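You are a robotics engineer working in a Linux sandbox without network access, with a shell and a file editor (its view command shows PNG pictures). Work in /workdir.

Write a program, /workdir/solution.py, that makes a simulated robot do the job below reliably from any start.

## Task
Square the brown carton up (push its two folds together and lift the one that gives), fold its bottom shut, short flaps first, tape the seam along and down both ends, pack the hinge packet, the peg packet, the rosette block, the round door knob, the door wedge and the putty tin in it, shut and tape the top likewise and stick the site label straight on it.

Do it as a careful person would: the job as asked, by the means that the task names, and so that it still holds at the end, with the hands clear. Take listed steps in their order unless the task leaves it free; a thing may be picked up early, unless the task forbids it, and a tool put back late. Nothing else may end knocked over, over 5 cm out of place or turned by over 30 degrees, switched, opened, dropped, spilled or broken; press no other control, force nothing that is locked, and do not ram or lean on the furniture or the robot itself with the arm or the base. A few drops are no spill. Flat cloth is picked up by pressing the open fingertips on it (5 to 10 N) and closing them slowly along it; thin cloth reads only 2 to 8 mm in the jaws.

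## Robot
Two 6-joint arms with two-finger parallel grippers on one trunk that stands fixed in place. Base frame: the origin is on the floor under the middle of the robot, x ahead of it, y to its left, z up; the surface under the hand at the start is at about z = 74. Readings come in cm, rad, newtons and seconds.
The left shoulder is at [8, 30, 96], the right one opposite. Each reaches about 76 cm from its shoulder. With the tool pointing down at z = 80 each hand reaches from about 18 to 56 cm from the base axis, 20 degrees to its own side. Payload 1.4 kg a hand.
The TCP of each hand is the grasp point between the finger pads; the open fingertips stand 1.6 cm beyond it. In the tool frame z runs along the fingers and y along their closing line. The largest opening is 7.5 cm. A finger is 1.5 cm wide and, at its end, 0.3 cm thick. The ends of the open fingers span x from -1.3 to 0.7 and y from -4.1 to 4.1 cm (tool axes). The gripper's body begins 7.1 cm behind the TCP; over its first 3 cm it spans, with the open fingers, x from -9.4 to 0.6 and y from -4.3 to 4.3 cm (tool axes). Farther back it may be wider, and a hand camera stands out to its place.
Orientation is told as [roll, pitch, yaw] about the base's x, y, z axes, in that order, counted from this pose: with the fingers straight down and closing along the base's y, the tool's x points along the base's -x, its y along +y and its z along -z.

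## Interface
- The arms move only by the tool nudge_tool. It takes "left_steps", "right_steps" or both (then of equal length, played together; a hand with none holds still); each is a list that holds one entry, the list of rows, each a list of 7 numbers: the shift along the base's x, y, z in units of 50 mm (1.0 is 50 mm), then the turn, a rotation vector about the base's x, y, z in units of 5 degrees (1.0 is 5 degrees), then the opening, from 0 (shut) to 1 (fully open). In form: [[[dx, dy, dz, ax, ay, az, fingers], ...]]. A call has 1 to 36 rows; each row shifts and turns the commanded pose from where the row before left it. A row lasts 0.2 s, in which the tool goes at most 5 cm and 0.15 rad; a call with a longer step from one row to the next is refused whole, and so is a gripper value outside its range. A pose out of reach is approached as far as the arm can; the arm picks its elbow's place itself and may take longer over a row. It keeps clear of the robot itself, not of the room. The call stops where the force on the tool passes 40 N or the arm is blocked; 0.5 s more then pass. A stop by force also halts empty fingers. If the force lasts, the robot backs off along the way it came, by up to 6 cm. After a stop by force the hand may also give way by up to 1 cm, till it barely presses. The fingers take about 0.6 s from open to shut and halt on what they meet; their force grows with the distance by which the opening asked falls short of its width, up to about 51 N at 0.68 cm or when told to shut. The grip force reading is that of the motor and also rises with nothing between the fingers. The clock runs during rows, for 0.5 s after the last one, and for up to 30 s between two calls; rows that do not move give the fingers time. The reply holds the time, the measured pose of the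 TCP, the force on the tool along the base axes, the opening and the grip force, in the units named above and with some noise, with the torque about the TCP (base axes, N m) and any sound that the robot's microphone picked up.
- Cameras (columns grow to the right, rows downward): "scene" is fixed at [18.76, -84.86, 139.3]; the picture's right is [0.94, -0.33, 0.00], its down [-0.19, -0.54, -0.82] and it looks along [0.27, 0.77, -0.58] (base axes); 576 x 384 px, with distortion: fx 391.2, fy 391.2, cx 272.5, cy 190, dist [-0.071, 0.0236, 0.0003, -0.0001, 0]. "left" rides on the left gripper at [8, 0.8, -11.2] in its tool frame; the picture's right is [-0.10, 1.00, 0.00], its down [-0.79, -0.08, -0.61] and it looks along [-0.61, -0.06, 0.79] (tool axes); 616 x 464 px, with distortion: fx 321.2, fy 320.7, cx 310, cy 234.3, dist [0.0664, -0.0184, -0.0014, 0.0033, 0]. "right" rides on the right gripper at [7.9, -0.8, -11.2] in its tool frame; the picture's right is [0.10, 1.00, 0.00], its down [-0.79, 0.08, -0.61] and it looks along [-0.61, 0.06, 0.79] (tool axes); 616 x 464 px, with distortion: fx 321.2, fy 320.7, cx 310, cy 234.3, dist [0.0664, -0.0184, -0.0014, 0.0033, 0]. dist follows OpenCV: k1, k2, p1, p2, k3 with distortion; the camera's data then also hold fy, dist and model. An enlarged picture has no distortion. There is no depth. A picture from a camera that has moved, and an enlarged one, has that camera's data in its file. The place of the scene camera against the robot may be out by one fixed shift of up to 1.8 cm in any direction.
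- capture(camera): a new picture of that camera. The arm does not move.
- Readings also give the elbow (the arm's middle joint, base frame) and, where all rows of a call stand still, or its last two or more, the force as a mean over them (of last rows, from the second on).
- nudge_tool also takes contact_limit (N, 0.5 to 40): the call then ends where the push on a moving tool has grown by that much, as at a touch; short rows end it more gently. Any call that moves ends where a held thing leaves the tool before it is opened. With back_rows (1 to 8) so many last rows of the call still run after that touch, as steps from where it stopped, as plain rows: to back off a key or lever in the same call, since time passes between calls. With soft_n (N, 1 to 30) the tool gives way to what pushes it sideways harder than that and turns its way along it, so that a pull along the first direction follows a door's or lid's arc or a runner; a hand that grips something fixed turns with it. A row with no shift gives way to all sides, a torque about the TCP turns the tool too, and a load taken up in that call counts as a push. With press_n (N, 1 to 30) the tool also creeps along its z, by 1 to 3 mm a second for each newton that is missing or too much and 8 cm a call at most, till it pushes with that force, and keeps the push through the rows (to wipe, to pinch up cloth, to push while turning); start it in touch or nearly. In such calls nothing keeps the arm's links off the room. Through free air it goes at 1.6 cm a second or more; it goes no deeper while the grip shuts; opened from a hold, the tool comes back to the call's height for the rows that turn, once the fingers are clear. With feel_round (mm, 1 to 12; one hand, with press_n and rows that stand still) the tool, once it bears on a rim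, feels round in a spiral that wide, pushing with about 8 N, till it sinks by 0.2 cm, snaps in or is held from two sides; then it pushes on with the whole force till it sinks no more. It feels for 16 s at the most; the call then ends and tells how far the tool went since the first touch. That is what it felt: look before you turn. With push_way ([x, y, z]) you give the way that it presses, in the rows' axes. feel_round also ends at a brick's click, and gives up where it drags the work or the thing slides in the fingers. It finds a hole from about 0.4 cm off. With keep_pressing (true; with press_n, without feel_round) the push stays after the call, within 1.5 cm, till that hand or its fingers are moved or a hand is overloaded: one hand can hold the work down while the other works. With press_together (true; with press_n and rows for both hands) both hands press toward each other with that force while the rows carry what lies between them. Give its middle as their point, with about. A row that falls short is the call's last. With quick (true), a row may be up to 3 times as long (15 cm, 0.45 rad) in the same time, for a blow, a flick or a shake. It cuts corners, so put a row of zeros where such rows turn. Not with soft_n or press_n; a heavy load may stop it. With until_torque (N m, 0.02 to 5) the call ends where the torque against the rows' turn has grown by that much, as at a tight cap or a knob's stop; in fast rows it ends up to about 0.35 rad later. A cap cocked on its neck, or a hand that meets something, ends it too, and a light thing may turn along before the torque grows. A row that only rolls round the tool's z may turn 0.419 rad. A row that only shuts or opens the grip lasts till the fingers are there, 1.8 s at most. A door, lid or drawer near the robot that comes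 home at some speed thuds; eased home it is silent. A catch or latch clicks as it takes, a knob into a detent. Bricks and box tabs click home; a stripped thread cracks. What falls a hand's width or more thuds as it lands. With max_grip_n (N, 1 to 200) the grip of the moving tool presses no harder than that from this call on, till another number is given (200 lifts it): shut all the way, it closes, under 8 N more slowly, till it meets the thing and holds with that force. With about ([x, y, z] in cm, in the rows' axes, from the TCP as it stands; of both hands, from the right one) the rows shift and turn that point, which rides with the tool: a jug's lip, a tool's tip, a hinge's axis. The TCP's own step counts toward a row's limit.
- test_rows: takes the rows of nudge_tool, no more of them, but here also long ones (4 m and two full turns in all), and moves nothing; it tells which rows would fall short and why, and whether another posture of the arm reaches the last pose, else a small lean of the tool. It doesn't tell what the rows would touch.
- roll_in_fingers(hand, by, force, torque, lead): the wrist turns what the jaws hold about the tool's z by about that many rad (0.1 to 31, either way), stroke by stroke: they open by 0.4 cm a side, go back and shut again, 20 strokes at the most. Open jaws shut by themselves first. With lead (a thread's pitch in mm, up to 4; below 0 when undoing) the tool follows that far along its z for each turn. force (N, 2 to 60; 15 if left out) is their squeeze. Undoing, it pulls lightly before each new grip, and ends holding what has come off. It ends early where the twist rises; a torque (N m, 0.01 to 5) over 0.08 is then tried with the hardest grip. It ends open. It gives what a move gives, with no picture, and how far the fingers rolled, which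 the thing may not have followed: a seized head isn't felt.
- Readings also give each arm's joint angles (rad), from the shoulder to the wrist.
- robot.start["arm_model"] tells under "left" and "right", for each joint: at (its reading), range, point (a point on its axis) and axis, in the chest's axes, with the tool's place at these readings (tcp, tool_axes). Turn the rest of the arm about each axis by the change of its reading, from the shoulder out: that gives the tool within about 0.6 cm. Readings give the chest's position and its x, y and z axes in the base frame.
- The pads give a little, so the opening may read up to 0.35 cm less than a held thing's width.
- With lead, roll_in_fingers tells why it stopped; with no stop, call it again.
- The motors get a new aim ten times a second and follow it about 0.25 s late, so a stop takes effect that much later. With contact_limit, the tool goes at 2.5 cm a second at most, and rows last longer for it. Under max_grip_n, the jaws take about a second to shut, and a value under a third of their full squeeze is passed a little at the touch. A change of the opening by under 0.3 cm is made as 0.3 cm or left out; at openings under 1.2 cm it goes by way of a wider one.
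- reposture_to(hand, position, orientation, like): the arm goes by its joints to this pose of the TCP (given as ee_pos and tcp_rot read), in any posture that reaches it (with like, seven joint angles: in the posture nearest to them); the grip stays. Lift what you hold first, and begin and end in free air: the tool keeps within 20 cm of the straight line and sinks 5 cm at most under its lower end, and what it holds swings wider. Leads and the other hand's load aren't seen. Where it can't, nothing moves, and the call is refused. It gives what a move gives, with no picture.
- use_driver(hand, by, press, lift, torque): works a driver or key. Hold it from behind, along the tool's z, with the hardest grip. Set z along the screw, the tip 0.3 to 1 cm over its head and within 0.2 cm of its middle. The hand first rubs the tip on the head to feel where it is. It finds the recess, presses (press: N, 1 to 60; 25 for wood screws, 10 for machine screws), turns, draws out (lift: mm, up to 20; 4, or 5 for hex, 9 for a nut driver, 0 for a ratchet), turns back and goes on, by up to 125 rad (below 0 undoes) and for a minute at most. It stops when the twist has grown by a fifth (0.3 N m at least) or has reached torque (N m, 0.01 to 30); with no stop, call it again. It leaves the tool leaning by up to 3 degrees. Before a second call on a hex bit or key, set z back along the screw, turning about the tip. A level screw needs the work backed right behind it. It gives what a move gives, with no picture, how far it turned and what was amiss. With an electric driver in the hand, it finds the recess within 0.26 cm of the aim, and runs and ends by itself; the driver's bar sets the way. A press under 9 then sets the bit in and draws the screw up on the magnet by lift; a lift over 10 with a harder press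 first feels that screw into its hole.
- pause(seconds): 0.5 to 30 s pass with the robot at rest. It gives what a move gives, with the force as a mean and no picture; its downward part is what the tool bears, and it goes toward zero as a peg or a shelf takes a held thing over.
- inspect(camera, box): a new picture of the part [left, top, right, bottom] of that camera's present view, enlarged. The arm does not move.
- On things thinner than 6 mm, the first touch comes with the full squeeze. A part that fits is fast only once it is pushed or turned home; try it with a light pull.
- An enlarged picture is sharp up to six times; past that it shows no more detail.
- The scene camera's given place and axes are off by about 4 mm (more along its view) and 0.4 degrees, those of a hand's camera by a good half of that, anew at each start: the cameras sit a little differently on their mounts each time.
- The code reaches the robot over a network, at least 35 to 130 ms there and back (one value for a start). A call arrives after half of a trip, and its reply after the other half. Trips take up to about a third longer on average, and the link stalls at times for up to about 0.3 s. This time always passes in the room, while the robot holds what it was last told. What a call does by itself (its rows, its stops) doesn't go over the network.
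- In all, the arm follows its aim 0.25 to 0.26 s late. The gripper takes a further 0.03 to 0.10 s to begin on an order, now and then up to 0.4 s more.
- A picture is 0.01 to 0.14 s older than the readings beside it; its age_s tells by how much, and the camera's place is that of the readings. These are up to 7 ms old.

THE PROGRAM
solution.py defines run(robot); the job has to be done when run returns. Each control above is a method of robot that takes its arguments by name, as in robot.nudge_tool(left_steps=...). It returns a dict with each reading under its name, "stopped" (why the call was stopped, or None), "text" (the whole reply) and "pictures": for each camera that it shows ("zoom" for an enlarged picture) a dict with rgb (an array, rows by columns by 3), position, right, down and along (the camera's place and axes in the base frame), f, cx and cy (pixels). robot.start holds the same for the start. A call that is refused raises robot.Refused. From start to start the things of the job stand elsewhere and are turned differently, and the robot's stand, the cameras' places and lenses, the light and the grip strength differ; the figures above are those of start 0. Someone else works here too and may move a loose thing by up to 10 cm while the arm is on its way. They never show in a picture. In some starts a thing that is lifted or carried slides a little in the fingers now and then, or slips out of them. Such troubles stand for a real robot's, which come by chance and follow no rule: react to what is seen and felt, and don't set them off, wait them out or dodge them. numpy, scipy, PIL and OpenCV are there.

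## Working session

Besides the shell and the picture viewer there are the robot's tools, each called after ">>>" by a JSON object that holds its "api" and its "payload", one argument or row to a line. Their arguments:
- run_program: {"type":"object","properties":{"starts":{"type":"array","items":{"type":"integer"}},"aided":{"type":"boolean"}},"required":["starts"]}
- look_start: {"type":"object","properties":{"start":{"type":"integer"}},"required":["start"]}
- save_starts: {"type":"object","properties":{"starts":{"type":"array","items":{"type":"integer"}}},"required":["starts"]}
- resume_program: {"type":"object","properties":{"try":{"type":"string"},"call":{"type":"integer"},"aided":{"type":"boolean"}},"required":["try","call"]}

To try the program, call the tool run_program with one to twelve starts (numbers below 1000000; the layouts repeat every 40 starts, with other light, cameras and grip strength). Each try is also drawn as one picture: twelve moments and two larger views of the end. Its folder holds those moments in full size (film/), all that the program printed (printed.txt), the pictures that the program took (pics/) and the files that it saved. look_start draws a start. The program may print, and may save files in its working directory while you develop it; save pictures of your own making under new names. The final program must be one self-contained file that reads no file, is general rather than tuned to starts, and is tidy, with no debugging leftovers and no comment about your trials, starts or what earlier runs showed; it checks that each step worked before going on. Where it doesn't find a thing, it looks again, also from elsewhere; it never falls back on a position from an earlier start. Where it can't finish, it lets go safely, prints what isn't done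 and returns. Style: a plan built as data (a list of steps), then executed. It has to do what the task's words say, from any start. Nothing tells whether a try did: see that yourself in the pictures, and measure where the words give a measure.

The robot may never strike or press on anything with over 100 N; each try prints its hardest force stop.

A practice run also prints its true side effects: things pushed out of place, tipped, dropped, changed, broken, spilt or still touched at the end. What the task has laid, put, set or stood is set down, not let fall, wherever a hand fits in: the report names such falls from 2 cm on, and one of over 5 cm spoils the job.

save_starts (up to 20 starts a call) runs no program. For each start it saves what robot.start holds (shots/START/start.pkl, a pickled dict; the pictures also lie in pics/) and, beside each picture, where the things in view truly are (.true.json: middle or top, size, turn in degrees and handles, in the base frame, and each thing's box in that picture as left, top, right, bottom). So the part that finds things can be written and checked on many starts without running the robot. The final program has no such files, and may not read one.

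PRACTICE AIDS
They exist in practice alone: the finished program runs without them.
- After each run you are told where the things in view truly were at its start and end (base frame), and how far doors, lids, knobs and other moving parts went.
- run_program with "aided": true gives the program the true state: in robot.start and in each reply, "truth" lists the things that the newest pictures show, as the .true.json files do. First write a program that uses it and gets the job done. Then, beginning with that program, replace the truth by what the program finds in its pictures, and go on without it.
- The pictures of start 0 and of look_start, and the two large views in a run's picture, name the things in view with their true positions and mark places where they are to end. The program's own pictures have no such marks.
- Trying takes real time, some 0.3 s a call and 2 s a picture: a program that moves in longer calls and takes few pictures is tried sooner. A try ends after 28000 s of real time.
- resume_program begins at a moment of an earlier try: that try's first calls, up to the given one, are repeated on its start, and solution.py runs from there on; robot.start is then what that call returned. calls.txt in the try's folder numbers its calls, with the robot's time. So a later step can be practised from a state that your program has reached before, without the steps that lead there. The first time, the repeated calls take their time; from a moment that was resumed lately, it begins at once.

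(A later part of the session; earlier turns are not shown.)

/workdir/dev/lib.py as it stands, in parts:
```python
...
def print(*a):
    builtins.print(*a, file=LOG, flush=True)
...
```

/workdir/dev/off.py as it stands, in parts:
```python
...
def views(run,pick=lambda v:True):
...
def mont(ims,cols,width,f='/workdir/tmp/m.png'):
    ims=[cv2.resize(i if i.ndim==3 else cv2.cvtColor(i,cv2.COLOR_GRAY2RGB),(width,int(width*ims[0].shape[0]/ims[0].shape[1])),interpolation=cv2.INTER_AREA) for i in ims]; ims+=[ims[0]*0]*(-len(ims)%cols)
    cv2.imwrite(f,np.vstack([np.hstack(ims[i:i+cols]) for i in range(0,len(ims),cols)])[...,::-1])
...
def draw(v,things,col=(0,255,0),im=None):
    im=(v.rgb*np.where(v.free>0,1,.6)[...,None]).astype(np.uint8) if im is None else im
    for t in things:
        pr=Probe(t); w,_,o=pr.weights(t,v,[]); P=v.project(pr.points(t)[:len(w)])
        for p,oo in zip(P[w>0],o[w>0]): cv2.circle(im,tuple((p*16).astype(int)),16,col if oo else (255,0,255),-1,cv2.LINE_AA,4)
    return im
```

```bash
cd /workdir; grep -B6 "FAILED" runs/107_start47/log.txt | cut -c1-190; echo; grep -B5 "FAILED" runs/107_start52/log.txt | cut -c1-190; echo; grep -B7 "FAILED in \(13\|47\)" runs/107_start42/log.txt | cut -c1-210; cat src/g_tape.py
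```

```text
== 27 stand_up t=525.3 call=256 cpu=2 mb=432
put in door wedge (0, 40, 1.3)
   seen door wedge [31.3 61.3] 143 m=0.17[ 0.55  0.96 12.98] | err [-2.8  3.2] -1
   seen door wedge [31.5 60.2] 144 m=0.11[ 0.6   0.96 10.25] | err [-2.5  2. ] 0
[low] t=544 l p=[33.2 59.4 76.3] dp=[0.3 0.3 0.1] dR=[ 1. -1.  0.] P=[ 0.  -0.5  0.6] op=7.47 q=[-37  49  89  55 128 111] lag=[ 0  1 -1 -1  1  1]
   <shut> t=546 door   err [ 4.  -0.8] dz 0.0 yaw -16 tilt 0 op 0.0
FAILED in 28 pack_one t=546 call=269 Trouble('the door wedge is not in the fingers')  | require:38 < require_hold:1944 < take:1961 < put_in:2016 < pack_one:2085

== 28 pack_one t=572.8 call=280 cpu=2 mb=457
put in rosette block (0, 40, 0.0)
   seen rosette block [39.1 24.7] -7 m=0.30[ 0.87  0.9  20.61] | err [1. 0.] 0
[low] t=585 l p=[39.6 24.7 76.9] dp=[ 0.9 -0.   0.7] dR=[-0. -2.  0.] P=[-0.8 -0.3  0.4] op=7.48 q=[ 10  20 150 -32  92   2] lag=[ 0 -1 -1  0  1 -1]
   <shut> t=587 roset  err [-1.8  0. ] dz 0.0 yaw 5 tilt 0 op 0.0
FAILED in 29 pack_one t=587 call=288 Trouble('the rosette block is not in the fingers')  | require:38 < require_hold:1944 < take:1961 < put_in:2016 < pack_one:2085

[  0.39 -15.34   4.01]
   <roll> t=334  centre err [ 2.5 -0.1  0. ] rot [-0.  2. -0.] roller [  2.5 -14.5  -8.9] P [-7. -1.  6.] xy=[42.3 -6.2] yaw=-5 skew=-2 up=[95 90 90 85] lo=[0 0 0 0] DZ=1.5 TILT=9
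[  2.28 -15.15  -6.48]
   <roll> t=338  centre err [2.7 0.  0.2] rot [-0.  2.  0.] roller [  2.4 -13.8  -3. ] P [-3. -1.  2.] xy=[42.4 -5.6] yaw=-5 skew=-2 up=[95 90 90 84] lo=[0 0 0 0] DZ=1.9 TILT=11
[  2.23 -13.69  -0.36]
   <roll> t=340  centre err [ 2.7 -0.1  0.2] rot [-0.  2. -0.] roller [  2.7 -15.7   2.3] P [-3. -0.  1.] xy=[42.3 -6.1] yaw=-5 skew=-2 up=[95 90 90 85] lo=[0 0 0 0] DZ=1.5 TILT=9
[  2.59 -16.21   4.83]
FAILED in 13 lay_tape t=340 call=189 Trouble('the tape does not stick')  | lay_tape:1820
--
[  0.1  -14.79   3.73]
   <roll> t=511  centre err [ 0.4 -0.2 -0. ] rot [-1.  3. -0.] roller [  2.6 -14.   -6.9] P [-2. -1.  3.] xy=[43.3 -6.2] yaw=6 skew=-2 up=[94 96 79 78] lo=[0 0 0 0]
[  1.93 -14.88  -6.63]
   <roll> t=515  centre err [ 0.5 -0.1  0. ] rot [-0.  2. -0.] roller [  2.8 -13.6  -0.7] P [-1.  1.  1.] xy=[43.3 -6.1] yaw=6 skew=-2 up=[94 96 79 77] lo=[0 0 0 0]
[  2.27 -14.34  -0.23]
   <roll> t=518  centre err [ 0.4 -0.2  0.1] rot [-0.  3. -0.] roller [  3.2 -15.    4.6] P [-2. -1.  1.] xy=[43.3 -6.2] yaw=6 skew=-2 up=[94 96 79 77] lo=[0 0 0 0]
[  2.57 -15.92   4.86]
FAILED in 13 lay_tape t=518 call=275 Trouble('the tape does not stick')  | lay_tape:1820
--
   <swivel> t=1378 xy=[45.5 -4.6] yaw=2 skew=1 up=[90 92 90 90] lo=[90 90 90 90] op 0.0 0.0
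   seen xy=[45.3 -4.5] yaw=2 skew=0 up=[90 90 90 90] m=0.22[  0.47   0.7  147.05] | err [-0.2  0.1] 0 sk -1 fl [ 0 -2  1  0] lo [90 90 90 90]
== 45 set_straight t=1381.8 call=708 cpu=3 mb=425
== 46 hold_down t=1388.1 call=712 cpu=0 mb=425
   seen gun [ 37.8 -50.5] 27 m=0.19[ 0.39  0.82 69.86] | err [-0.1 -0.5] 1
   seen gun [ 38.3 -50.2] 24 m=0.11[ 0.33  0.71 31.93] | err [ 0.4 -0.2] -2
   !! t=1405 stopped in row 2 (right hand): the force on the tool passed its limit at 40 N (the readings are from after the stop); the commanded pose is now the measured one || stopped in row 2 (right hand): th
FAILED in 47 fetch_gun t=1405 call=721 Trouble('a move was stopped')  | send:294 < send:2417 < move:338 < go:370 < take_gun:1668 < fetch_gun:1723


# ---------------------------------------------------------------- the tape gun

ROLLER, HANDLE, ROLL = vec(14.15, -5.05, 0), vec(-7, -1.7, 0.1), vec(3.4, 0.8, 0)
REVERSED = rpy(0, 0, 180)
CAMERA_DROOP = 1.2
GUN = np.array([(u, -1.7, 0, 1.9) for u in (-13.8, -11, -8, -5)]
               + [(*(ROLL + 2.8 * turn(Z, angle) @ X), 3.0) for angle in range(0, 360, 60)]
               + [(10, -3, 0, 2.9), (14.15, -5, 1.5, 1.4), (14.15, -5, -1.5, 1.4)])


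def hold_of(gun, grip, up=0.0):
    return gun.centre + gun.axes @ HANDLE + up * Z, gun.axes @ grip


def carrying_grip(home):
    """The fingers point the farther ahead, the farther away the gun belongs."""
    return rpy(0, np.interp(home.centre[0], [40, 52], [-12, -35]), 0)


def taping_place(bot):
    """A little to the right of the work place, as far as the feeder leaves room for the gun."""
    places = [vec(max(40, bot.known['work place'][0]), y, TABLE) for y in (-5, -4, -3, -2, -1)]
    return max(places, key=lambda place: min(4.0, bot.things['feeder'].distance(place + vec(0, -17.6, 9))))


def parking_place(bot):
    """A free place where the gun lies across the right arm, so that the hand can take it either way round."""
    place = taping_place(bot)
    flat = bot.things['carton'].block()
    fixed = [bot.things['feeder'], Thing((30, 34, 27), place + 2 * Y)]
    lying = fixed + [Thing(flat.size + vec(0, 4, 0), middle, yaw) for middle, yaw in ((flat.centre, flat.yaw), (squaring_place(bot), flat.yaw / 2))]
    lying += [Thing((16, 12, 8), squaring_place(bot) - turn(Z, yaw) @ vec(3, 24, 0), yaw) for yaw in (flat.yaw, flat.yaw / 2)]
    choices = []
    for radius in range(18, 49, 2):
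        for bearing in range(-80, 40, 4):
            for across in (-110, -100, -90, -80, -70, 70, 80, 90, 100, 110):
                axes = turn(Z, bearing + across)
                gun = Thing(SIZES['gun'], vec(6, -30, 0) + turn(Z, bearing) @ X * radius - axes @ HANDLE, bearing + across, name='gun')
                spheres = moved(GUN, gun.centre, axes)
                on_table = min(spheres[4:, 0].min() - bot.known['edges'][0], spheres[4:, 1].min() - bot.known['edges'][1])
                choices.append((min(room(spheres, lying), on_table + 1, 5.0), gun))
    best = (-np.inf, None)
    for free, gun in sorted(choices, key=lambda c: (-c[0], norm(c[1].centre - bot.things['gun'].centre))):
        if free <= best[0]:
            break
        poses = [hold_of(gun, grip, up) for grip in (carrying_grip(bot.things['gun']), REVERSED) for up in (0, 8)]
        hands = [PLATFORM, fixed[0], Thing((17.4, 24.4, 19.2), place)]
        if reach('right', poses) > 0.08:
            free = min(free, *(1 + room(body('right', joints('right', *pose)[0], 5)[:-3], hands) for pose in poses))
            best = max(best, (free, gun), key=lambda choice: choice[0])
    require(best[0] > -1, 'there is no room to lay the tape gun by')
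    note('park', best[0], best[1].centre, best[1].yaw)
    return best[1]


def hold_gun(bot, shift, axes):
    bot.known['gun in hand'] = shift, axes
    bot.right.hold('gun', moved(GUN, shift, axes), (4.2, shift + axes @ X), shift + axes @ ROLLER)


def take_gun(bot, grip):
    def plan():
        p, R = hold_of(bot.things['gun'], grip)
        return dict(right=(p - 5 * R[:, 2] + 2 * Z, R, 1)), p, R

    _, p, R = approach(bot, 'gun', plan)
    gun, arm = bot.things['gun'], bot.right
    bot.known['target'] = 'gun'
    bot.go('right', (p - 3.5 * R[:, 2], R, 0.8), settle=1)
    bot.go('right', (p,), step=1, settle=1)
    bot.go('right', (None, None, 0), rest=4)
    require(1.5 < arm.opening < 2.9, 'the handle of the tape gun is not in the fingers')
    p, R = arm.pose()
    shift, axes = R.T @ (gun.centre - p), grip.T
    shift[1] = -(axes @ HANDLE)[1]
    hold_gun(bot, shift, axes)
    bot.known.setdefault('home of the gun', bot.things['gun'])
    del bot.things['gun']
    spy_gun(bot, 'taken')
    bot.go('right', (arm.aim[0] + 9 * Z,), step=2)


def gun_pose(bot, point, at, axes):
    """The tool pose that brings a point of the held gun to a place, with the gun's axes as given."""
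    shift, held = bot.known['gun in hand']
    R = axes @ held.T
    return at - axes @ point - R @ shift, R


def lay_gun(bot, gun):
    p, R = gun_pose(bot, NONE, gun.centre, gun.axes)
    travel(bot, right=(p + 9 * Z, R, 0))
    bot.go('right', (p + 3 * Z,), settle=1)
    spy_gun(bot, 'over')
    bot.go('right', (p,), step=0.6, rest=1)
    bot.right.hold(None)
    bot.things['gun'] = gun
    bot.known['target'] = 'gun'
    bot.go('right', (None, None, 0.7), rest=3)
    bot.go('right', (p - 5 * R[:, 2] + 2 * Z,))
    spy_gun(bot, 'laid')


def gun_room(bot, gun, grip):
    """The room and reach, as one figure, that the hand has for taking the gun from a place or laying it there."""
    poses = [hold_of(gun, grip, up) for up in (0, 8)]
    return min(20 * reach('right', poses), *(clearance(bot, 'right', pose, 6, blocks_of(bot, 'gun'), -1) for pose in poses))


def park_gun(bot):
    """Takes the gun from wherever it lies to its parking place."""
    gun = find(bot, 'gun', hands=['right'])
    if 'parking place' not in bot.known:
        bot.known['parking place'] = parking_place(bot)
    place = bot.known['parking place']
    options = [carrying_grip(gun)] + [rpy(roll, pitch, yaw) for roll in (0, 15, -15) for pitch in (-12, -35, 0, 20) for yaw in (0, 180)]
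    take_gun(bot, max(options, key=lambda grip: min(0.5, gun_room(bot, gun, grip), gun_room(bot, place, grip))))
    lay_gun(bot, place)


def fetch_gun(bot, grip):
    """Takes the gun by a given grip; where it has come to lie badly for that, it is first parked anew."""
    gun = find(bot, 'gun', hands=['right'])
    if gun_room(bot, gun, grip) < 0 and norm(hold_of(gun, grip)[0] - hold_of(bot.known['parking place'], grip)[0]) > 3:
        park_gun(bot)
    take_gun(bot, grip)


def make_room_for_gun(bot):
    """Slides the carton to the left as far as the gun and the hand that holds it need."""
    home, box = bot.known['home of the gun'], find(bot, 'carton')
    hand = body('right', joints('right', *hold_of(home, carrying_grip(home)))[0], 5.5)
    spheres = np.vstack([hand, moved(GUN, home.centre, home.axes)])
    shift = next(y for y in range(30) if room(spheres, [box.but(place=box.place + y * Y).block()]) > 3.5)
    if shift:
        swivel(bot, LONG, 0, box.yaw + 90, 0, box.place + (shift + 1) * Y)


def return_gun(bot):
    home = bot.known['home of the gun']
    fetch_gun(bot, carrying_grip(home))
    lay_gun(bot, home)
    gun = find(bot, 'gun', hands=['right'])
    require(norm(gun.centre - home.centre) < 4 and abs(wrap(gun.yaw - home.yaw)) < 20, 'the tape gun is not back in its place')


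def hold_down(bot):
    """The left hand presses on both long flaps, near the left end of the seam."""
    box = bot.things['carton']
    R = end_on(box.axes[:, 1], 40)
    p = tip(box.centre + 8.5 * box.axes[:, 1] + (WALL + CARD) * Z, R)
    travel(bot, left=(p + 4 * Z, R, 0.65))
    bot.go('left', (p + Z,), (p,), (None, None, None, -16 * Z), step=1)


def rolling(bot, y, z, lean, push=NONE):
    """The waypoint with the gun's roller so far along the seam from its middle, and so high over it."""
    box = bot.things['carton']
    along = box.axes[:, 1]
    u, v = along * sin(lean) - Z * cos(lean), -along * cos(lean) - Z * sin(lean)
    at = box.centre + y * along + (WALL + CARD + z) * Z
    return *gun_pose(bot, ROLLER, at, np.column_stack([u, v, np.cross(u, v)])), 0, push


def roller_at(bot):
    """How far beside the seam, along it from its middle and over it the readings put the roller."""
    box, (p, R) = bot.things['carton'], bot.right.pose()
    return (p + R @ bot.right.point - box.centre) @ box.axes - (WALL + CARD) * Z


def sight_roller(bot):
    """The left camera sees the gun's roller; that tells how the gun has shifted in the other hand."""
    view, (p, R), (shift, axes) = bot.look('left'), bot.right.pose(), bot.known['gun in hand']
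    steps, (down, _, across) = np.arange(-60, 61) / 10, (R @ axes).T
    grid = p + R @ bot.right.point + steps[:, None, None] * down + steps[:, None] * across
    orange = likeness(tones(view.sample(view.rgb, grid)) - view.table, 'orange')
    orange = cv2.morphologyEx(np.float32(orange), cv2.MORPH_CLOSE, np.ones((15, 1)))
    pattern = np.pad(np.ones((25, 47), np.float32), ((0, 8), (8, 8)), constant_values=-1)
    match = cv2.matchTemplate(orange, pattern, cv2.TM_CCORR) / pattern.size
    row, column = np.unravel_index(match.argmax(), match.shape)
    lower, aside = steps[row + 14] - CAMERA_DROOP, steps[column + 31]
    note('   sight', match.max(), lower, aside); spy_gun(bot, 'sight'); note(roller_at(bot))
    if match.max() > 0.4:
        F = turn(axes[:, 1], -np.degrees(aside / (ROLLER - HANDLE)[0]))
        hold_gun(bot, F @ shift + lower * axes[:, 0], F @ axes)


def start_tape(bot, aside):
    """Rolls up the right end wall, over the edge and on to the middle of the seam. True if the tape has stuck."""
    across, along, _ = bot.things['carton'].axes.T

    def roll(*stages, **options):
        ways = [rolling(bot, *stage) for stage in stages]
        bot.go('right', *[(p + aside * across, *rest) for p, *rest in ways], **options)
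        spy_gun(bot, 'roll'); note(roller_at(bot))
        return roller_at(bot)

    roll((-15, -6.8, 8), step=1.5, settle=2)
    bot.heard = ''
    roll((-13.4, -6.8, 8), (-13.4, -6.4, 8, 7.5 * along), (-13.4, -2.4, 8, 7.5 * along), (-13.4, -1.6, 8, 3 * along),
         (-13.7, -0.8, 8), step=0.6)
    if 'rip' in bot.heard:
        bot.heard = ''
        roll((-13.6, 2, 5), (-10, 2.4, 0), step=0.8, settle=1)
        y = roll((-10, 1.2, 0), (-9.8, 1.2, 0, 1.5 * along - 8 * Z), (-1, 1.2, 0, along - 8 * Z), step=0.6)[1]
        if abs(y + 1) < 3 and bot.heard.count('rip') > 1 and 'snap' not in bot.heard:
            return True
    _, y, z = roller_at(bot)
    roll((y, z, 5), (y - 2, z + 0.5, 5), (y - 2.5, 4, 5), (-16, 4, 8), step=1)
    return False


def lay_tape(bot):
    """Rolls a strip up the right end wall and along the whole seam; the left hand makes way once the tape holds."""
    along = bot.things['carton'].axes[:, 1]
    travel(bot, right=rolling(bot, -16, 4, 8)[:3])
    for aside in (0.3, 0.3, -1.2, 1.8):
        bot.go('right', rolling(bot, -15.5, 3.2, 8), settle=1)
        sight_roller(bot)
        if start_tape(bot, aside):
            break
    else:
        raise Trouble('the tape does not stick')
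    p, R = bot.left.aim
    bot.go('left', (None, None, None, NONE), (p + 3 * Z,), step=1)
    bot.go('left', (p + 5 * Z + 10 * along,), *swing('left', (p + 5 * Z + 10 * along, R), posture('left', ASIDE), 3), step=4.5)
    stages = (10.5, 1.2, 5, along - 8 * Z), (11.7, 1.2, 8, along - 6 * Z), (13, 1.4, 10)
    bot.go('right', *[rolling(bot, *stage) for stage in stages], step=1)
    spy_gun(bot, 'end')
    bot.known['taped'] = True


def cut_tape(bot):
    """Lowers the roller beyond the far edge till the blade behind it meets the tape."""
    for y, lean in ((14.6, 10), (15.6, 20), (14.2, 25)):
        for z in np.arange(-0.8, -5, -0.8):
            if not bot.heard.endswith('snap'):
                bot.go('right', *[rolling(bot, y, 1.5, lean)] * int(z > -1), rolling(bot, y, z, lean), step=0.6, rest=1)
                spy_gun(bot, 'cut')
        cut = bot.heard.endswith('snap')
        bot.go('right', rolling(bot, y, 2, lean), step=1)
        if cut:
            return bot.go('right', rolling(bot, 15, 5, 5), rolling(bot, -12, 7, 0), step=4)
    raise Trouble('the tape is not cut')


def taped(bot, views, points, across):
    """The share of the points in view on the carton at which a picture shows tape, which is less blue than the card beside it."""
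    found, in_view = np.zeros((2, len(points)), bool)
    for view in views:
        spots = np.array([points + aside * across for aside in (-6, -0.4, 0.4, 6)])
        shown = (view.sample(view.free, spots) > 250).all(0)
        shown &= first_hit(view.eye, points, bot.things['carton'].shape()[0]) > 0.985
        blue = tones(view.sample(view.rgb, spots))[..., 2]
        found |= shown & (blue[[1, 2]].max(0) < blue[[0, 3]].mean(0) - 0.15)
        in_view |= shown
        note('   tape', view.camera, np.where(shown, (blue[[1, 2]].max(0) - blue[[0, 3]].mean(0)) * 100, 99).round().astype(int))
    return found.sum() / max(in_view.sum(), len(points) / 2)


def lay_gun_by(bot):
    lay_gun(bot, bot.known['parking place'])


def check_strip(bot):
    """Looks whether the strip runs up the right end and along the seam."""
    box = find(bot, 'carton')
    views, (across, along, _) = bot.known['last views'], box.axes.T
    top = box.centre + (WALL + CARD) * Z
    end = top - (LONG + CARD) * along
    require(taped(bot, views, line(end - Z, end - 4 * Z, 6), across) > 0.8, 'the tape is not down the end of the carton', Doubt)
    require(taped(bot, views, line(end + along, top + 9 * along, 20), across) > 0.8, 'the tape is not along the seam', Doubt)
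```

```bash
cd /workdir; sed -n '/== 7 /,/== 13 /p' runs/107_start42/log.txt | grep -v "^\[ *[-0-9]" | cut -c1-200 | sed 's/ lo=\[0 0 0 0\]//; s/centre err/ce/' | awk 'NR<=34 || (NR>=44 && NR<=78)'
```

```text
== 7 true_up t=214.0 call=120 cpu=2 mb=423
   <over> t=226 xy=[42.7 -0.3] yaw=2 skew=-2 up=[162 165   4   1] op 7.5 7.5
   seen xy=[41.3  0.1] yaw=-0 skew=-2 up=[ 98 110   2   4] m=0.07[  0.27   0.86 191.88] | err [-0.5  1. ] 1 sk 1 fl [ 1 12  3  3] lo [0 0 0 0]
== 8 fold_short_flaps t=231.4 call=127 cpu=2 mb=423
   <pinch> t=240 xy=[41.1 -0.9] yaw=-1 skew=-2 up=[96 97  0 -1] op 0.28 0.28
   <48> t=242 xy=[43.5 -6.1] yaw=-2 skew=-2 up=[95 97 46 46] op 0.28 0.28
   <near> t=243 xy=[43.7 -6.3] yaw=-2 skew=-2 up=[95 97 58 46] op 0.28 0.28
   <trap> t=245 xy=[43.5 -6.3] yaw=-2 skew=-2 up=[95 97 59 56] op 0.28 0.3
   <out> t=247 xy=[43.2 -6.2] yaw=-2 skew=-2 up=[95 97 60 56] op 0.94 0.3
   <straddle> t=252 xy=[43.  -6.2] yaw=-3 skew=-2 up=[95 97 60 57] op 7.5 0.28
   height [0.27 8.75 2.5 ] 0.28
   <right out> t=255 xy=[42.2 -6.8] yaw=-5 skew=-2 up=[95 96 78 61] DZ=1.1 TILT=7 op 7.47 0.83
   seen xy=[41.8 -6.1] yaw=-4 skew=-1 up=[90 90 90 90] m=0.05[ 0.25  0.94 57.69] | err [-0.3  1.2] 1 sk 1 fl [-5 -6  0  3] lo [0 0 0 0] DZ=0.6 TILT=4
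== 9 fold_long_flaps t=259.2 call=142 cpu=1 mb=423
   seen gun [ 37.  -49.7] 25 m=0.19[ 0.39  0.82 71.11] | err [-0.2 -0.6] 2
   seen gun [ 37.5 -49.5] 23 m=-0.09[ 0.13  0.81 52.41] | err [ 0.4 -0.5] -1
   seen gun [ 37.5 -48.8] 29 m=0.21[ 0.42  0.82 64.15] | err [0.4 0.2] 5
   <taken> t=282  ce [-0.6  0.   0. ] rot [-0.  0. -1.]
== 12 fetch_gun t=284.1 call=156 cpu=2 mb=423
   sight 0.71 -1.1 0.2
   <sight> t=292  ce [-0.7 -0.1  0.3] rot [-0.  2. -0.] roller [  0.1 -14.2   4. ] P [-1. -0.  1.] xy=[42.1 -7.5] yaw=-5 skew=-2 up=[95 90 90 88] DZ=0.6 TILT=4
   <roll> t=296  ce [0.3 0.1 0.1] rot [-0.  2. -1.] roller [  0.7 -13.8  -7.3] P [-1. -0.  2.] xy=[42.1 -7.5] yaw=-5 skew=-2 up=[95 90 90 88] DZ=0.6 TILT=4
   <roll> t=300  ce [ 0.3 -0.1  0.2] rot [-0.  2. -0.] roller [  0.7 -13.3  -0.7] P [-2. -1.  2.] xy=[42.4 -5.6] yaw=-5 skew=-2 up=[95 90 90 84] DZ=1.9 TILT=11
   <roll> t=303  ce [ 0.3 -0.1  0.3] rot [-0.  2. -1.] roller [  0.8 -15.8   4. ] P [-1. -0.  1.] xy=[42.3 -6.1] yaw=-5 skew=-2 up=[95 90 90 85] DZ=1.5 TILT=9
   sight 0.61 -1.2 0.3
   <sight> t=304  ce [0.3 0.  0.2] rot [-0.  2.  0.] roller [  0.3 -15.8   3.2] P [ 1.  1. -1.] xy=[42.3 -6.1] yaw=-5 skew=-2 up=[95 90 90 85] DZ=1.5 TILT=9
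   <roll> t=308  ce [ 1.5  0.  -0. ] rot [-1.  3. -0.] roller [  1.  -14.6  -8.3] P [-8. -2.  7.] xy=[42.3 -6.2] yaw=-5 skew=-2 up=[95 90 90 85] DZ=1.5 TILT=9
   <roll> t=312  ce [ 1.5 -0.   0. ] rot [-1.  3.  0.] roller [  1.  -13.5  -1.6] P [-3. -1.  2.] xy=[42.4 -5.7] yaw=-5 skew=-2 up=[95 90 90 84] DZ=1.7 TILT=11
   <roll> t=315  ce [ 1.5 -0.1  0.2] rot [-0.  2. -0.] roller [  0.9 -16.    3. ] P [-2. -0.  1.] xy=[42.3 -6.1] yaw=-5 skew=-2 up=[95 90 90 85] DZ=1.5 TILT=9
   sight 0.3 -5.8 0.0
   <sight> t=317  ce [1.5 0.1 0.1] rot [-1.  3. -1.] roller [  0.3 -15.2   1.3] P [-1. -0.  1.] xy=[42.3 -6.1] yaw=-5 skew=-2 up=[95 90 90 85] DZ=1.5 TILT=9
   <roll> t=321  ce [ 1.5 -0.1 -0. ] rot [-1.  3. -1.] roller [ -0.5 -14.6  -8.6] P [-8. -2.  7.] xy=[42.3 -6.2] yaw=-5 skew=-2 up=[95 90 90 85] DZ=1.5 TILT=9
   <roll> t=325  ce [ 1.5 -0.   0.1] rot [-0.  3.  0.] roller [ -0.3 -13.6  -1.7] P [-3. -1.  2.] xy=[42.3 -5.9] yaw=-5 skew=-2 up=[95 90 90 84] DZ=1.7 TILT=10
   <roll> t=328  ce [ 1.5 -0.1  0.1] rot [-1.  3. -0.] roller [ -0.4 -15.6   3.1] P [-1. -0.  1.] xy=[42.3 -6.1] yaw=-5 skew=-2 up=[95 90 90 85] DZ=1.5 TILT=9
   <laid>  off [3.  0.7 0. ] yaw -0.63 tilt 0
   seen xy=[43.2 -9.2] yaw=2 skew=-1 up=[90 90 51 48] m=0.24[  0.43   0.89 198.69] | err [-0.2  0. ] -1 sk 2 fl [-5 -6 -3  1] lo [0 0 0 0]
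== -1 recover t=369.6 call=202 cpu=2 mb=425
   <pinch> t=378 xy=[42.8 -9.6] yaw=4 skew=-1 up=[94 96 39 38] op 0.25 0.3
   <48> t=381 xy=[43.6 -5.6] yaw=1 skew=0 up=[94 96 49 47] op 0.25 0.28
   <near> t=382 xy=[43.6 -5.4] yaw=1 skew=-0 up=[94 96 61 48] op 0.28 0.28
   <trap> t=383 xy=[43.3 -5.4] yaw=1 skew=-0 up=[94 96 62 57] op 0.28 0.32
   <out> t=385 xy=[42.7 -4.1] yaw=3 skew=-2 up=[94 96 70 64] op 1.03 0.28
   <straddle> t=391 xy=[42.7 -4.1] yaw=3 skew=-2 up=[94 96 79 65] op 7.5 0.28
   height [0.39 9.08 1.04] 0.28
   <right out> t=394 xy=[42.6 -6.1] yaw=5 skew=-2 up=[94 96 87 66] DZ=0.3 TILT=3 op 7.5 0.83
   seen xy=[41.8 -6.5] yaw=6 skew=-4 up=[90 90 90 90] m=-0.01[ 0.2   0.96 68.36] | err [-1.1 -0.3] -1 sk -1 fl [-4 -6 11 13] lo [0 0 0 0]
   seen xy=[43.  -5.7] yaw=7 skew=-4 up=[90 90 90 90] m=0.30[ 0.47  0.97 73.51] | err [0.1 0.5] 1 sk -1 fl [-4 -6 11 13] lo [ 0  0 -2  0]
== 9 fold_long_flaps t=400.2 call=219 cpu=2 mb=425
   seen gun [ 39.2 -48.8] 27 m=0.21[ 0.41  0.83 61.9 ] | err [ 0.2 -0.5] 2
   seen gun [ 39.4 -48.5] 25 m=-0.08[ 0.15  0.73 40.45] | err [ 0.4 -0.3] -0
   seen gun [ 39.3 -48.2] 30 m=0.22[ 0.46  0.83 67.03] | err [0.3 0.1] 5
   <taken> t=426  ce [-0.4 -0.1 -0. ] rot [ 0. -0. -2.]
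== 12 fetch_gun t=427.6 call=233 cpu=2 mb=425
   sight 0.74 -0.9 0.1
   <sight> t=435  ce [-0.6 -0.1  0.3] rot [-0.  1. -1.] roller [  0.6 -14.8   4.1] P [0. 0. 0.] xy=[43.  -6.2] yaw=6 skew=-2 up=[94 96 79 77]
   <roll> t=439  ce [ 0.2 -0.3  0.2] rot [-0.  1. -1.] roller [  1.3 -14.   -6.6] P [-3. -1.  3.] xy=[43.  -6.2] yaw=6 skew=-2 up=[94 96 79 77]
   !! t=443 heard: rip || 
   <roll> t=443  ce [ 0.3 -0.1  0.1] rot [-0.  2.  0.] roller [  1.4 -13.5  -0.9] P [-3. -1.  2.] xy=[43.1 -6.1] yaw=6 skew=-2 up=[94 96 79 77]
   <roll> t=447  ce [ 0.3 -0.   0.2] rot [-0.  2. -0.] roller [ 0.7 -8.1  3.1] P [ 1.  0. -1.] xy=[43.1 -6.2] yaw=6 skew=-2 up=[94 96 79 77]
   !! t=452 heard: snap || 
   <roll> t=452  ce [-0.1 -0.   0.2] rot [-0.  2. -1.] roller [0.9 2.3 2.6] P [-4. -1. -5.] xy=[43.2 -6.2] yaw=6 skew=-2 up=[94 96 80 78]
   <roll> t=458  ce [ 0.2 -0.2  0.3] rot [-0.  2.  0.] roller [  0.5 -13.9   4.1] P [-1. -1.  2.] xy=[43.2 -6.2] yaw=6 skew=-2 up=[94 96 79 78]
   sight 0.67 -0.5 0.3
   <sight> t=459  ce [ 0.3 -0.4  0.2] rot [-0.  2. -1.] roller [  0.2 -13.9   2.9] P [ 2.  1. -1.] xy=[43.2 -6.2] yaw=6 skew=-2 up=[94 96 79 78]
   <roll> t=464  ce [ 0.8 -0.2  0. ] rot [-0.  3. -0.] roller [  1.5 -13.9  -6.9] P [-1. -0.  1.] xy=[43.2 -6.2] yaw=6 skew=-2 up=[94 96 79 78]
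   !! t=468 heard: rip || 
   <roll> t=468  ce [ 0.8 -0.1  0.1] rot [-0.  2.  0.] roller [  1.5 -13.7  -1. ] P [-2.  0.  2.] xy=[43.2 -6.1] yaw=6 skew=-2 up=[94 96 79 78]
   <roll> t=472  ce [0.8 0.3 0.2] rot [-0.  2. -0.] roller [  1.  -12.9   1.9] P [-4.  4.  2.] xy=[43.2 -6.2] yaw=6 skew=-2 up=[94 96 79 78]
   !! t=476 heard: snap || 
```

```bash
cd /workdir; for f in runs/10[017]_start*/log.txt; do echo "$f $(grep -A4 '<straddle>' $f | grep -o 'height \[[^]]*\]\|TILT=[0-9]*' | tr -s ' ' | tr '\n' ' ') | $(grep '<roll>' $f | grep -o 'TILT=[0-9]*' | tr '\n' ' ' | cut -c1-60)"; done | cut -c6-190
```

```text
100_start1/log.txt height [0.56 8.53 2.51] TILT=3 height [0.44 8.99 1.22]  | 
100_start10/log.txt height [0.36 9.23 1.28] height [0.24 9.01 1.58]  | 
100_start11/log.txt height [0.48 8.7 2.5 ] TILT=4  | 
100_start12/log.txt height [0.29 8.74 2.36]  | 
100_start3/log.txt height [0.67 8.7 2.5 ] TILT=3  | 
100_start4/log.txt height [0.07 8.77 2.29] height [0.59 8.66 2.35]  | 
100_start5/log.txt height [-0.26 8.67 2.51] height [-0.34 9.4 1.71]  | 
100_start6/log.txt height [0.66 8.64 2.52] TILT=3  | 
101_start13/log.txt height [0.7 8.79 1.15] height [0.08 8.93 1.43]  | 
101_start14/log.txt height [0.36 9.1 1.14] height [-0.84 10.22 -0.83]  | 
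101_start15/log.txt  | 
101_start16/log.txt height [0.34 8.72 2.51] height [0.73 8.62 2.54]  | 
101_start18/log.txt height [-0.19 9.06 1.15] height [1.14 8.18 2.35]  | 
101_start19/log.txt height [0.56 8.48 2.53] height [0.59 8.81 2.44]  | 
101_start41/log.txt height [-0.05 9.06 1.34] height [1.2 8.68 2.48]  | 
101_start43/log.txt height [0.75 8.65 2.52]  | 
101_start46/log.txt height [0.38 8.65 2.51] height [0.69 8.47 2.41]  | 
101_start9/log.txt height [0.45 8.87 2.52] height [-0.49 9.27 1.3 ] TILT=4 height [0.14 9.24 0.97]  | 
107_start42/log.txt height [0.27 8.75 2.5 ] TILT=7 TILT=4 height [0.39 9.08 1.04] TILT=3 height [0.28 9.14 1.06] height [0.77 8.44 2.42]  | TILT=4 TILT=11 TILT=9 TILT=9 TILT=11 TILT=9 T
107_start43/log.txt height [-0.09 9.05 1.21] height [-0.3 9.18 1.41]  | 
107_start47/log.txt height [-0.13 9.07 0.98] height [0.16 9.18 1.28]  | 
107_start48/log.txt height [0.33 8.85 2.42] height [-0.28 9.07 1.34]  | 
107_start49/log.txt height [0.23 8.63 2.64]  | 
107_start51/log.txt height [-0.03 9. 2.57]  | 
107_start52/log.txt height [0.67 8.87 2.4 ] TILT=3 height [0.93 8.61 2.61]  | 
107_start53/log.txt height [0.76 8.58 1.52] height [1.07 8.45 2.68]  | 
```

```bash
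cd /workdir; cat > tmp/v.py <<'EOF'
import sys; sys.path.insert(0,'dev')
from off import *
V,D=views('107_start47',lambda v: 525<v.t<546 and getattr(v,'name','')=='door wedge')
ims=[draw(v,[v.found]) for v in V[:2]]; print([v.t for v in V])
V,D=views('107_start52',lambda v: 572<v.t<625 and getattr(v,'name','')=='rosette block')
ims+=[draw(v,[v.found]) for v in V[:2]]; print([v.t for v in V])
V,D=views('107_start42',lambda v: 226<v.t<232 and getattr(v,'name','')=='carton')
ims+=[draw(v,[v.found]) for v in V[:2]]; print([v.t for v in V])
mont(ims,3,520)
EOF
timeout 200 python3 tmp/v.py;  grep -A12 "FAILED" runs/107_start52/log.txt | cut -c1-170 | tail -9
```

```text
[537.4, 538.5]
[579.5, 605.8]
[231.4, 231.4]
== -1 recover t=600.7 call=295 cpu=2 mb=457
put in rosette block (0, 40, 0.0)
   seen rosette block [37.9 24.8] -2 m=0.23[ 0.9   0.95 13.81] | err [0.6 0.2] 1
[low] t=611 l p=[38.2 24.7 76.4] dp=[ 0.7 -0.1  0.3] dR=[-0. -1.  0.] P=[-3.5  0.2  5.7] op=7.48 q=[ 11  20 152 -33  96   8] lag=[ 0  0 -1  1  0 -1]
   <shut> t=613 roset  err [-0.6 -0.2] dz 0.0 yaw -1 tilt 0 op 5.47
   seen xy=[39.  -0.4] yaw=-1 skew=1 up=[ 0 -2  2  2] m=0.17[  0.39   0.7  115.62] | err [0.5 0. ] 0 sk -1 fl [ 0 -1  1  1] lo [90 92 90 90]
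   <above> t=627 roset  err [-0.1  0.7] dz 1.9 yaw 0 tilt 4 op 5.47
   <down> t=629 roset  err [-0.3  0.2] dz 0.0 yaw 0 tilt 4 op 5.47
[down] t=629 l p=[36.2 -7.8 77.7] dp=[ 0.4 -0.3  0.8] dR=[-1. -0.  0.] P=[-0.2 -0.7 -1.6] op=5.47 q=[ 44  44  97  11  58 -37] lag=[ 0  2  1  0 -1  0]
```

View /workdir/tmp/m.png

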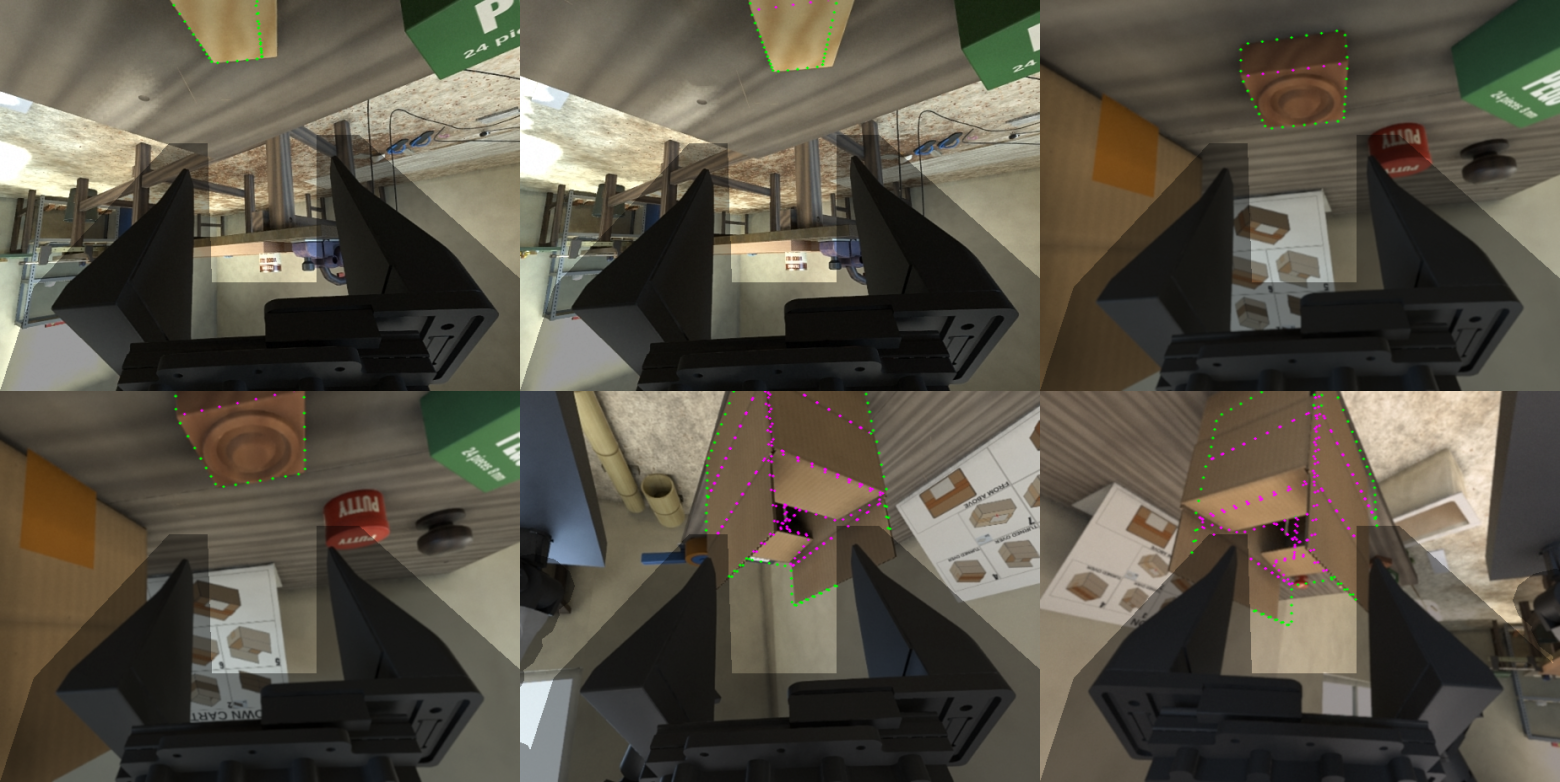

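```bash
cd /workdir; ls; ls src dev; wc -l src/*.py; cat dev/b.sh; cat dev/x2.py; cat dev/x3.py
```

```text
__pycache__
dev
log.txt
pics
rec.txt
runs
shots
solution.py
src
src_old1
start0
tmp
dev:
aid.py
b.sh
ba.py
bb.py
bc.py
c.sh
c1.py
cal_test.py
col.py
d.sh
dry.py
dv.py
e1.py
e10.py
e11.py
e12.py
e13.py
e14.py
e2.py
e3.py
e4.py
e5.py
e6.py
e7.py
e8.py
e9.py
ed.py
geo.py
l.sh
last.sh
lay.py
lays.py
lib.py
mk.sh
off.py
p.sh
r.py
s.sh
s1.py
s2.py
s3.py
s3_old.py
sq.py
sq2.py
t.sh
t1.py
tn.py
truth.py
v.sh
x1.py
x2.py
x3.py
x4.py
x5.py

src:
a_base.py
b_calib.py
c_room.py
d_fit.py
d_see.py
e_carton.py
f_turn.py
g_tape.py
h_pack.py
i_label.py
y_mend.py
z_plan.py
   376 src/a_base.py
   208 src/b_calib.py
   276 src/c_room.py
   141 src/d_fit.py
   207 src/d_see.py
   315 src/e_carton.py
    72 src/f_turn.py
   274 src/g_tape.py
   218 src/h_pack.py
   144 src/i_label.py
    44 src/y_mend.py
    98 src/z_plan.py
  2373 total
#!/bin/bash
cd /workdir; cat src/*.py dev/aid.py dev/truth.py "$@" > solution.py; python3 -m py_compile solution.py
def run(robot): dev_play(robot, PLAN)
def probe(bot):
    name = 'peg packet'; find(bot, name, hands=['left'])
    def tell(tag):
        bot.look('left'); t = bot.robot.truth[name]
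        note(tag, t['centre'], t['yaw'], t.get('tilt'), 'tips', bot.left.tips().round(1), 'P', bot.left.felt().round(1), bot.robot.reply['left_contact_force'], np.degrees(bot.left.angles()).round()[1:4])
    for lean, force in ((61, 3),):
        thing = bot.things[name]; bearing = heading(thing.centre - vec(6, 30, 0)); out = turn(Z, bearing) @ X
        R = rpy(0, -lean, bearing); p = tip(level(thing.centre + 3.7 * out, TABLE + 3.4 - 0.1), R); note(joints('left', p, R))
        travel(bot, left=(p - 3 * out + 5 * Z, R, 0.3)); bot.go('left', (p + 2 * Z,), step=1, settle=1); tell('over')
        bot.go('left', (p,), step=0.4, rest=1); tell('on')
        bot.go('left', (p, None, None, -force * Z), step=0.4, rest=1); tell('press')
        for d in (1, 2, 3):
            bot.go('left', (p - d * out, None, None, -force * Z - 2 * out), step=0.4, rest=1); tell('drag %d' % d)
        bot.go('left', (None, None, None, NONE), (p - 3 * out + 5 * Z,), step=1.5)
        find(bot, name, hands=['left'])
    thing = bot.things[name]; bearing = heading(thing.centre - vec(6, 30, 0)); out = turn(Z, bearing) @ X; u = thing.axes[:, 0]
    R = rpy(0, -50, bearing); p = tip(level(thing.centre + 5.6 * u - 0.3 * out, TABLE + 1.3), R); note(joints('left', p, R))
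    travel(bot, left=(p + 5 * Z, R, 0)); bot.go('left', (p,), step=1, settle=1); tell('beside')
    p = p - 1.2 * u
    for d in range(1, 7):
        bot.go('left', (p - d * (u + 0.5 * out),), step=0.4, rest=1); tell('sweep %d' % d)
    raise Stop
def run(robot): dev_play(robot, [('x', [(always, probe)] * 32)], 1)
```

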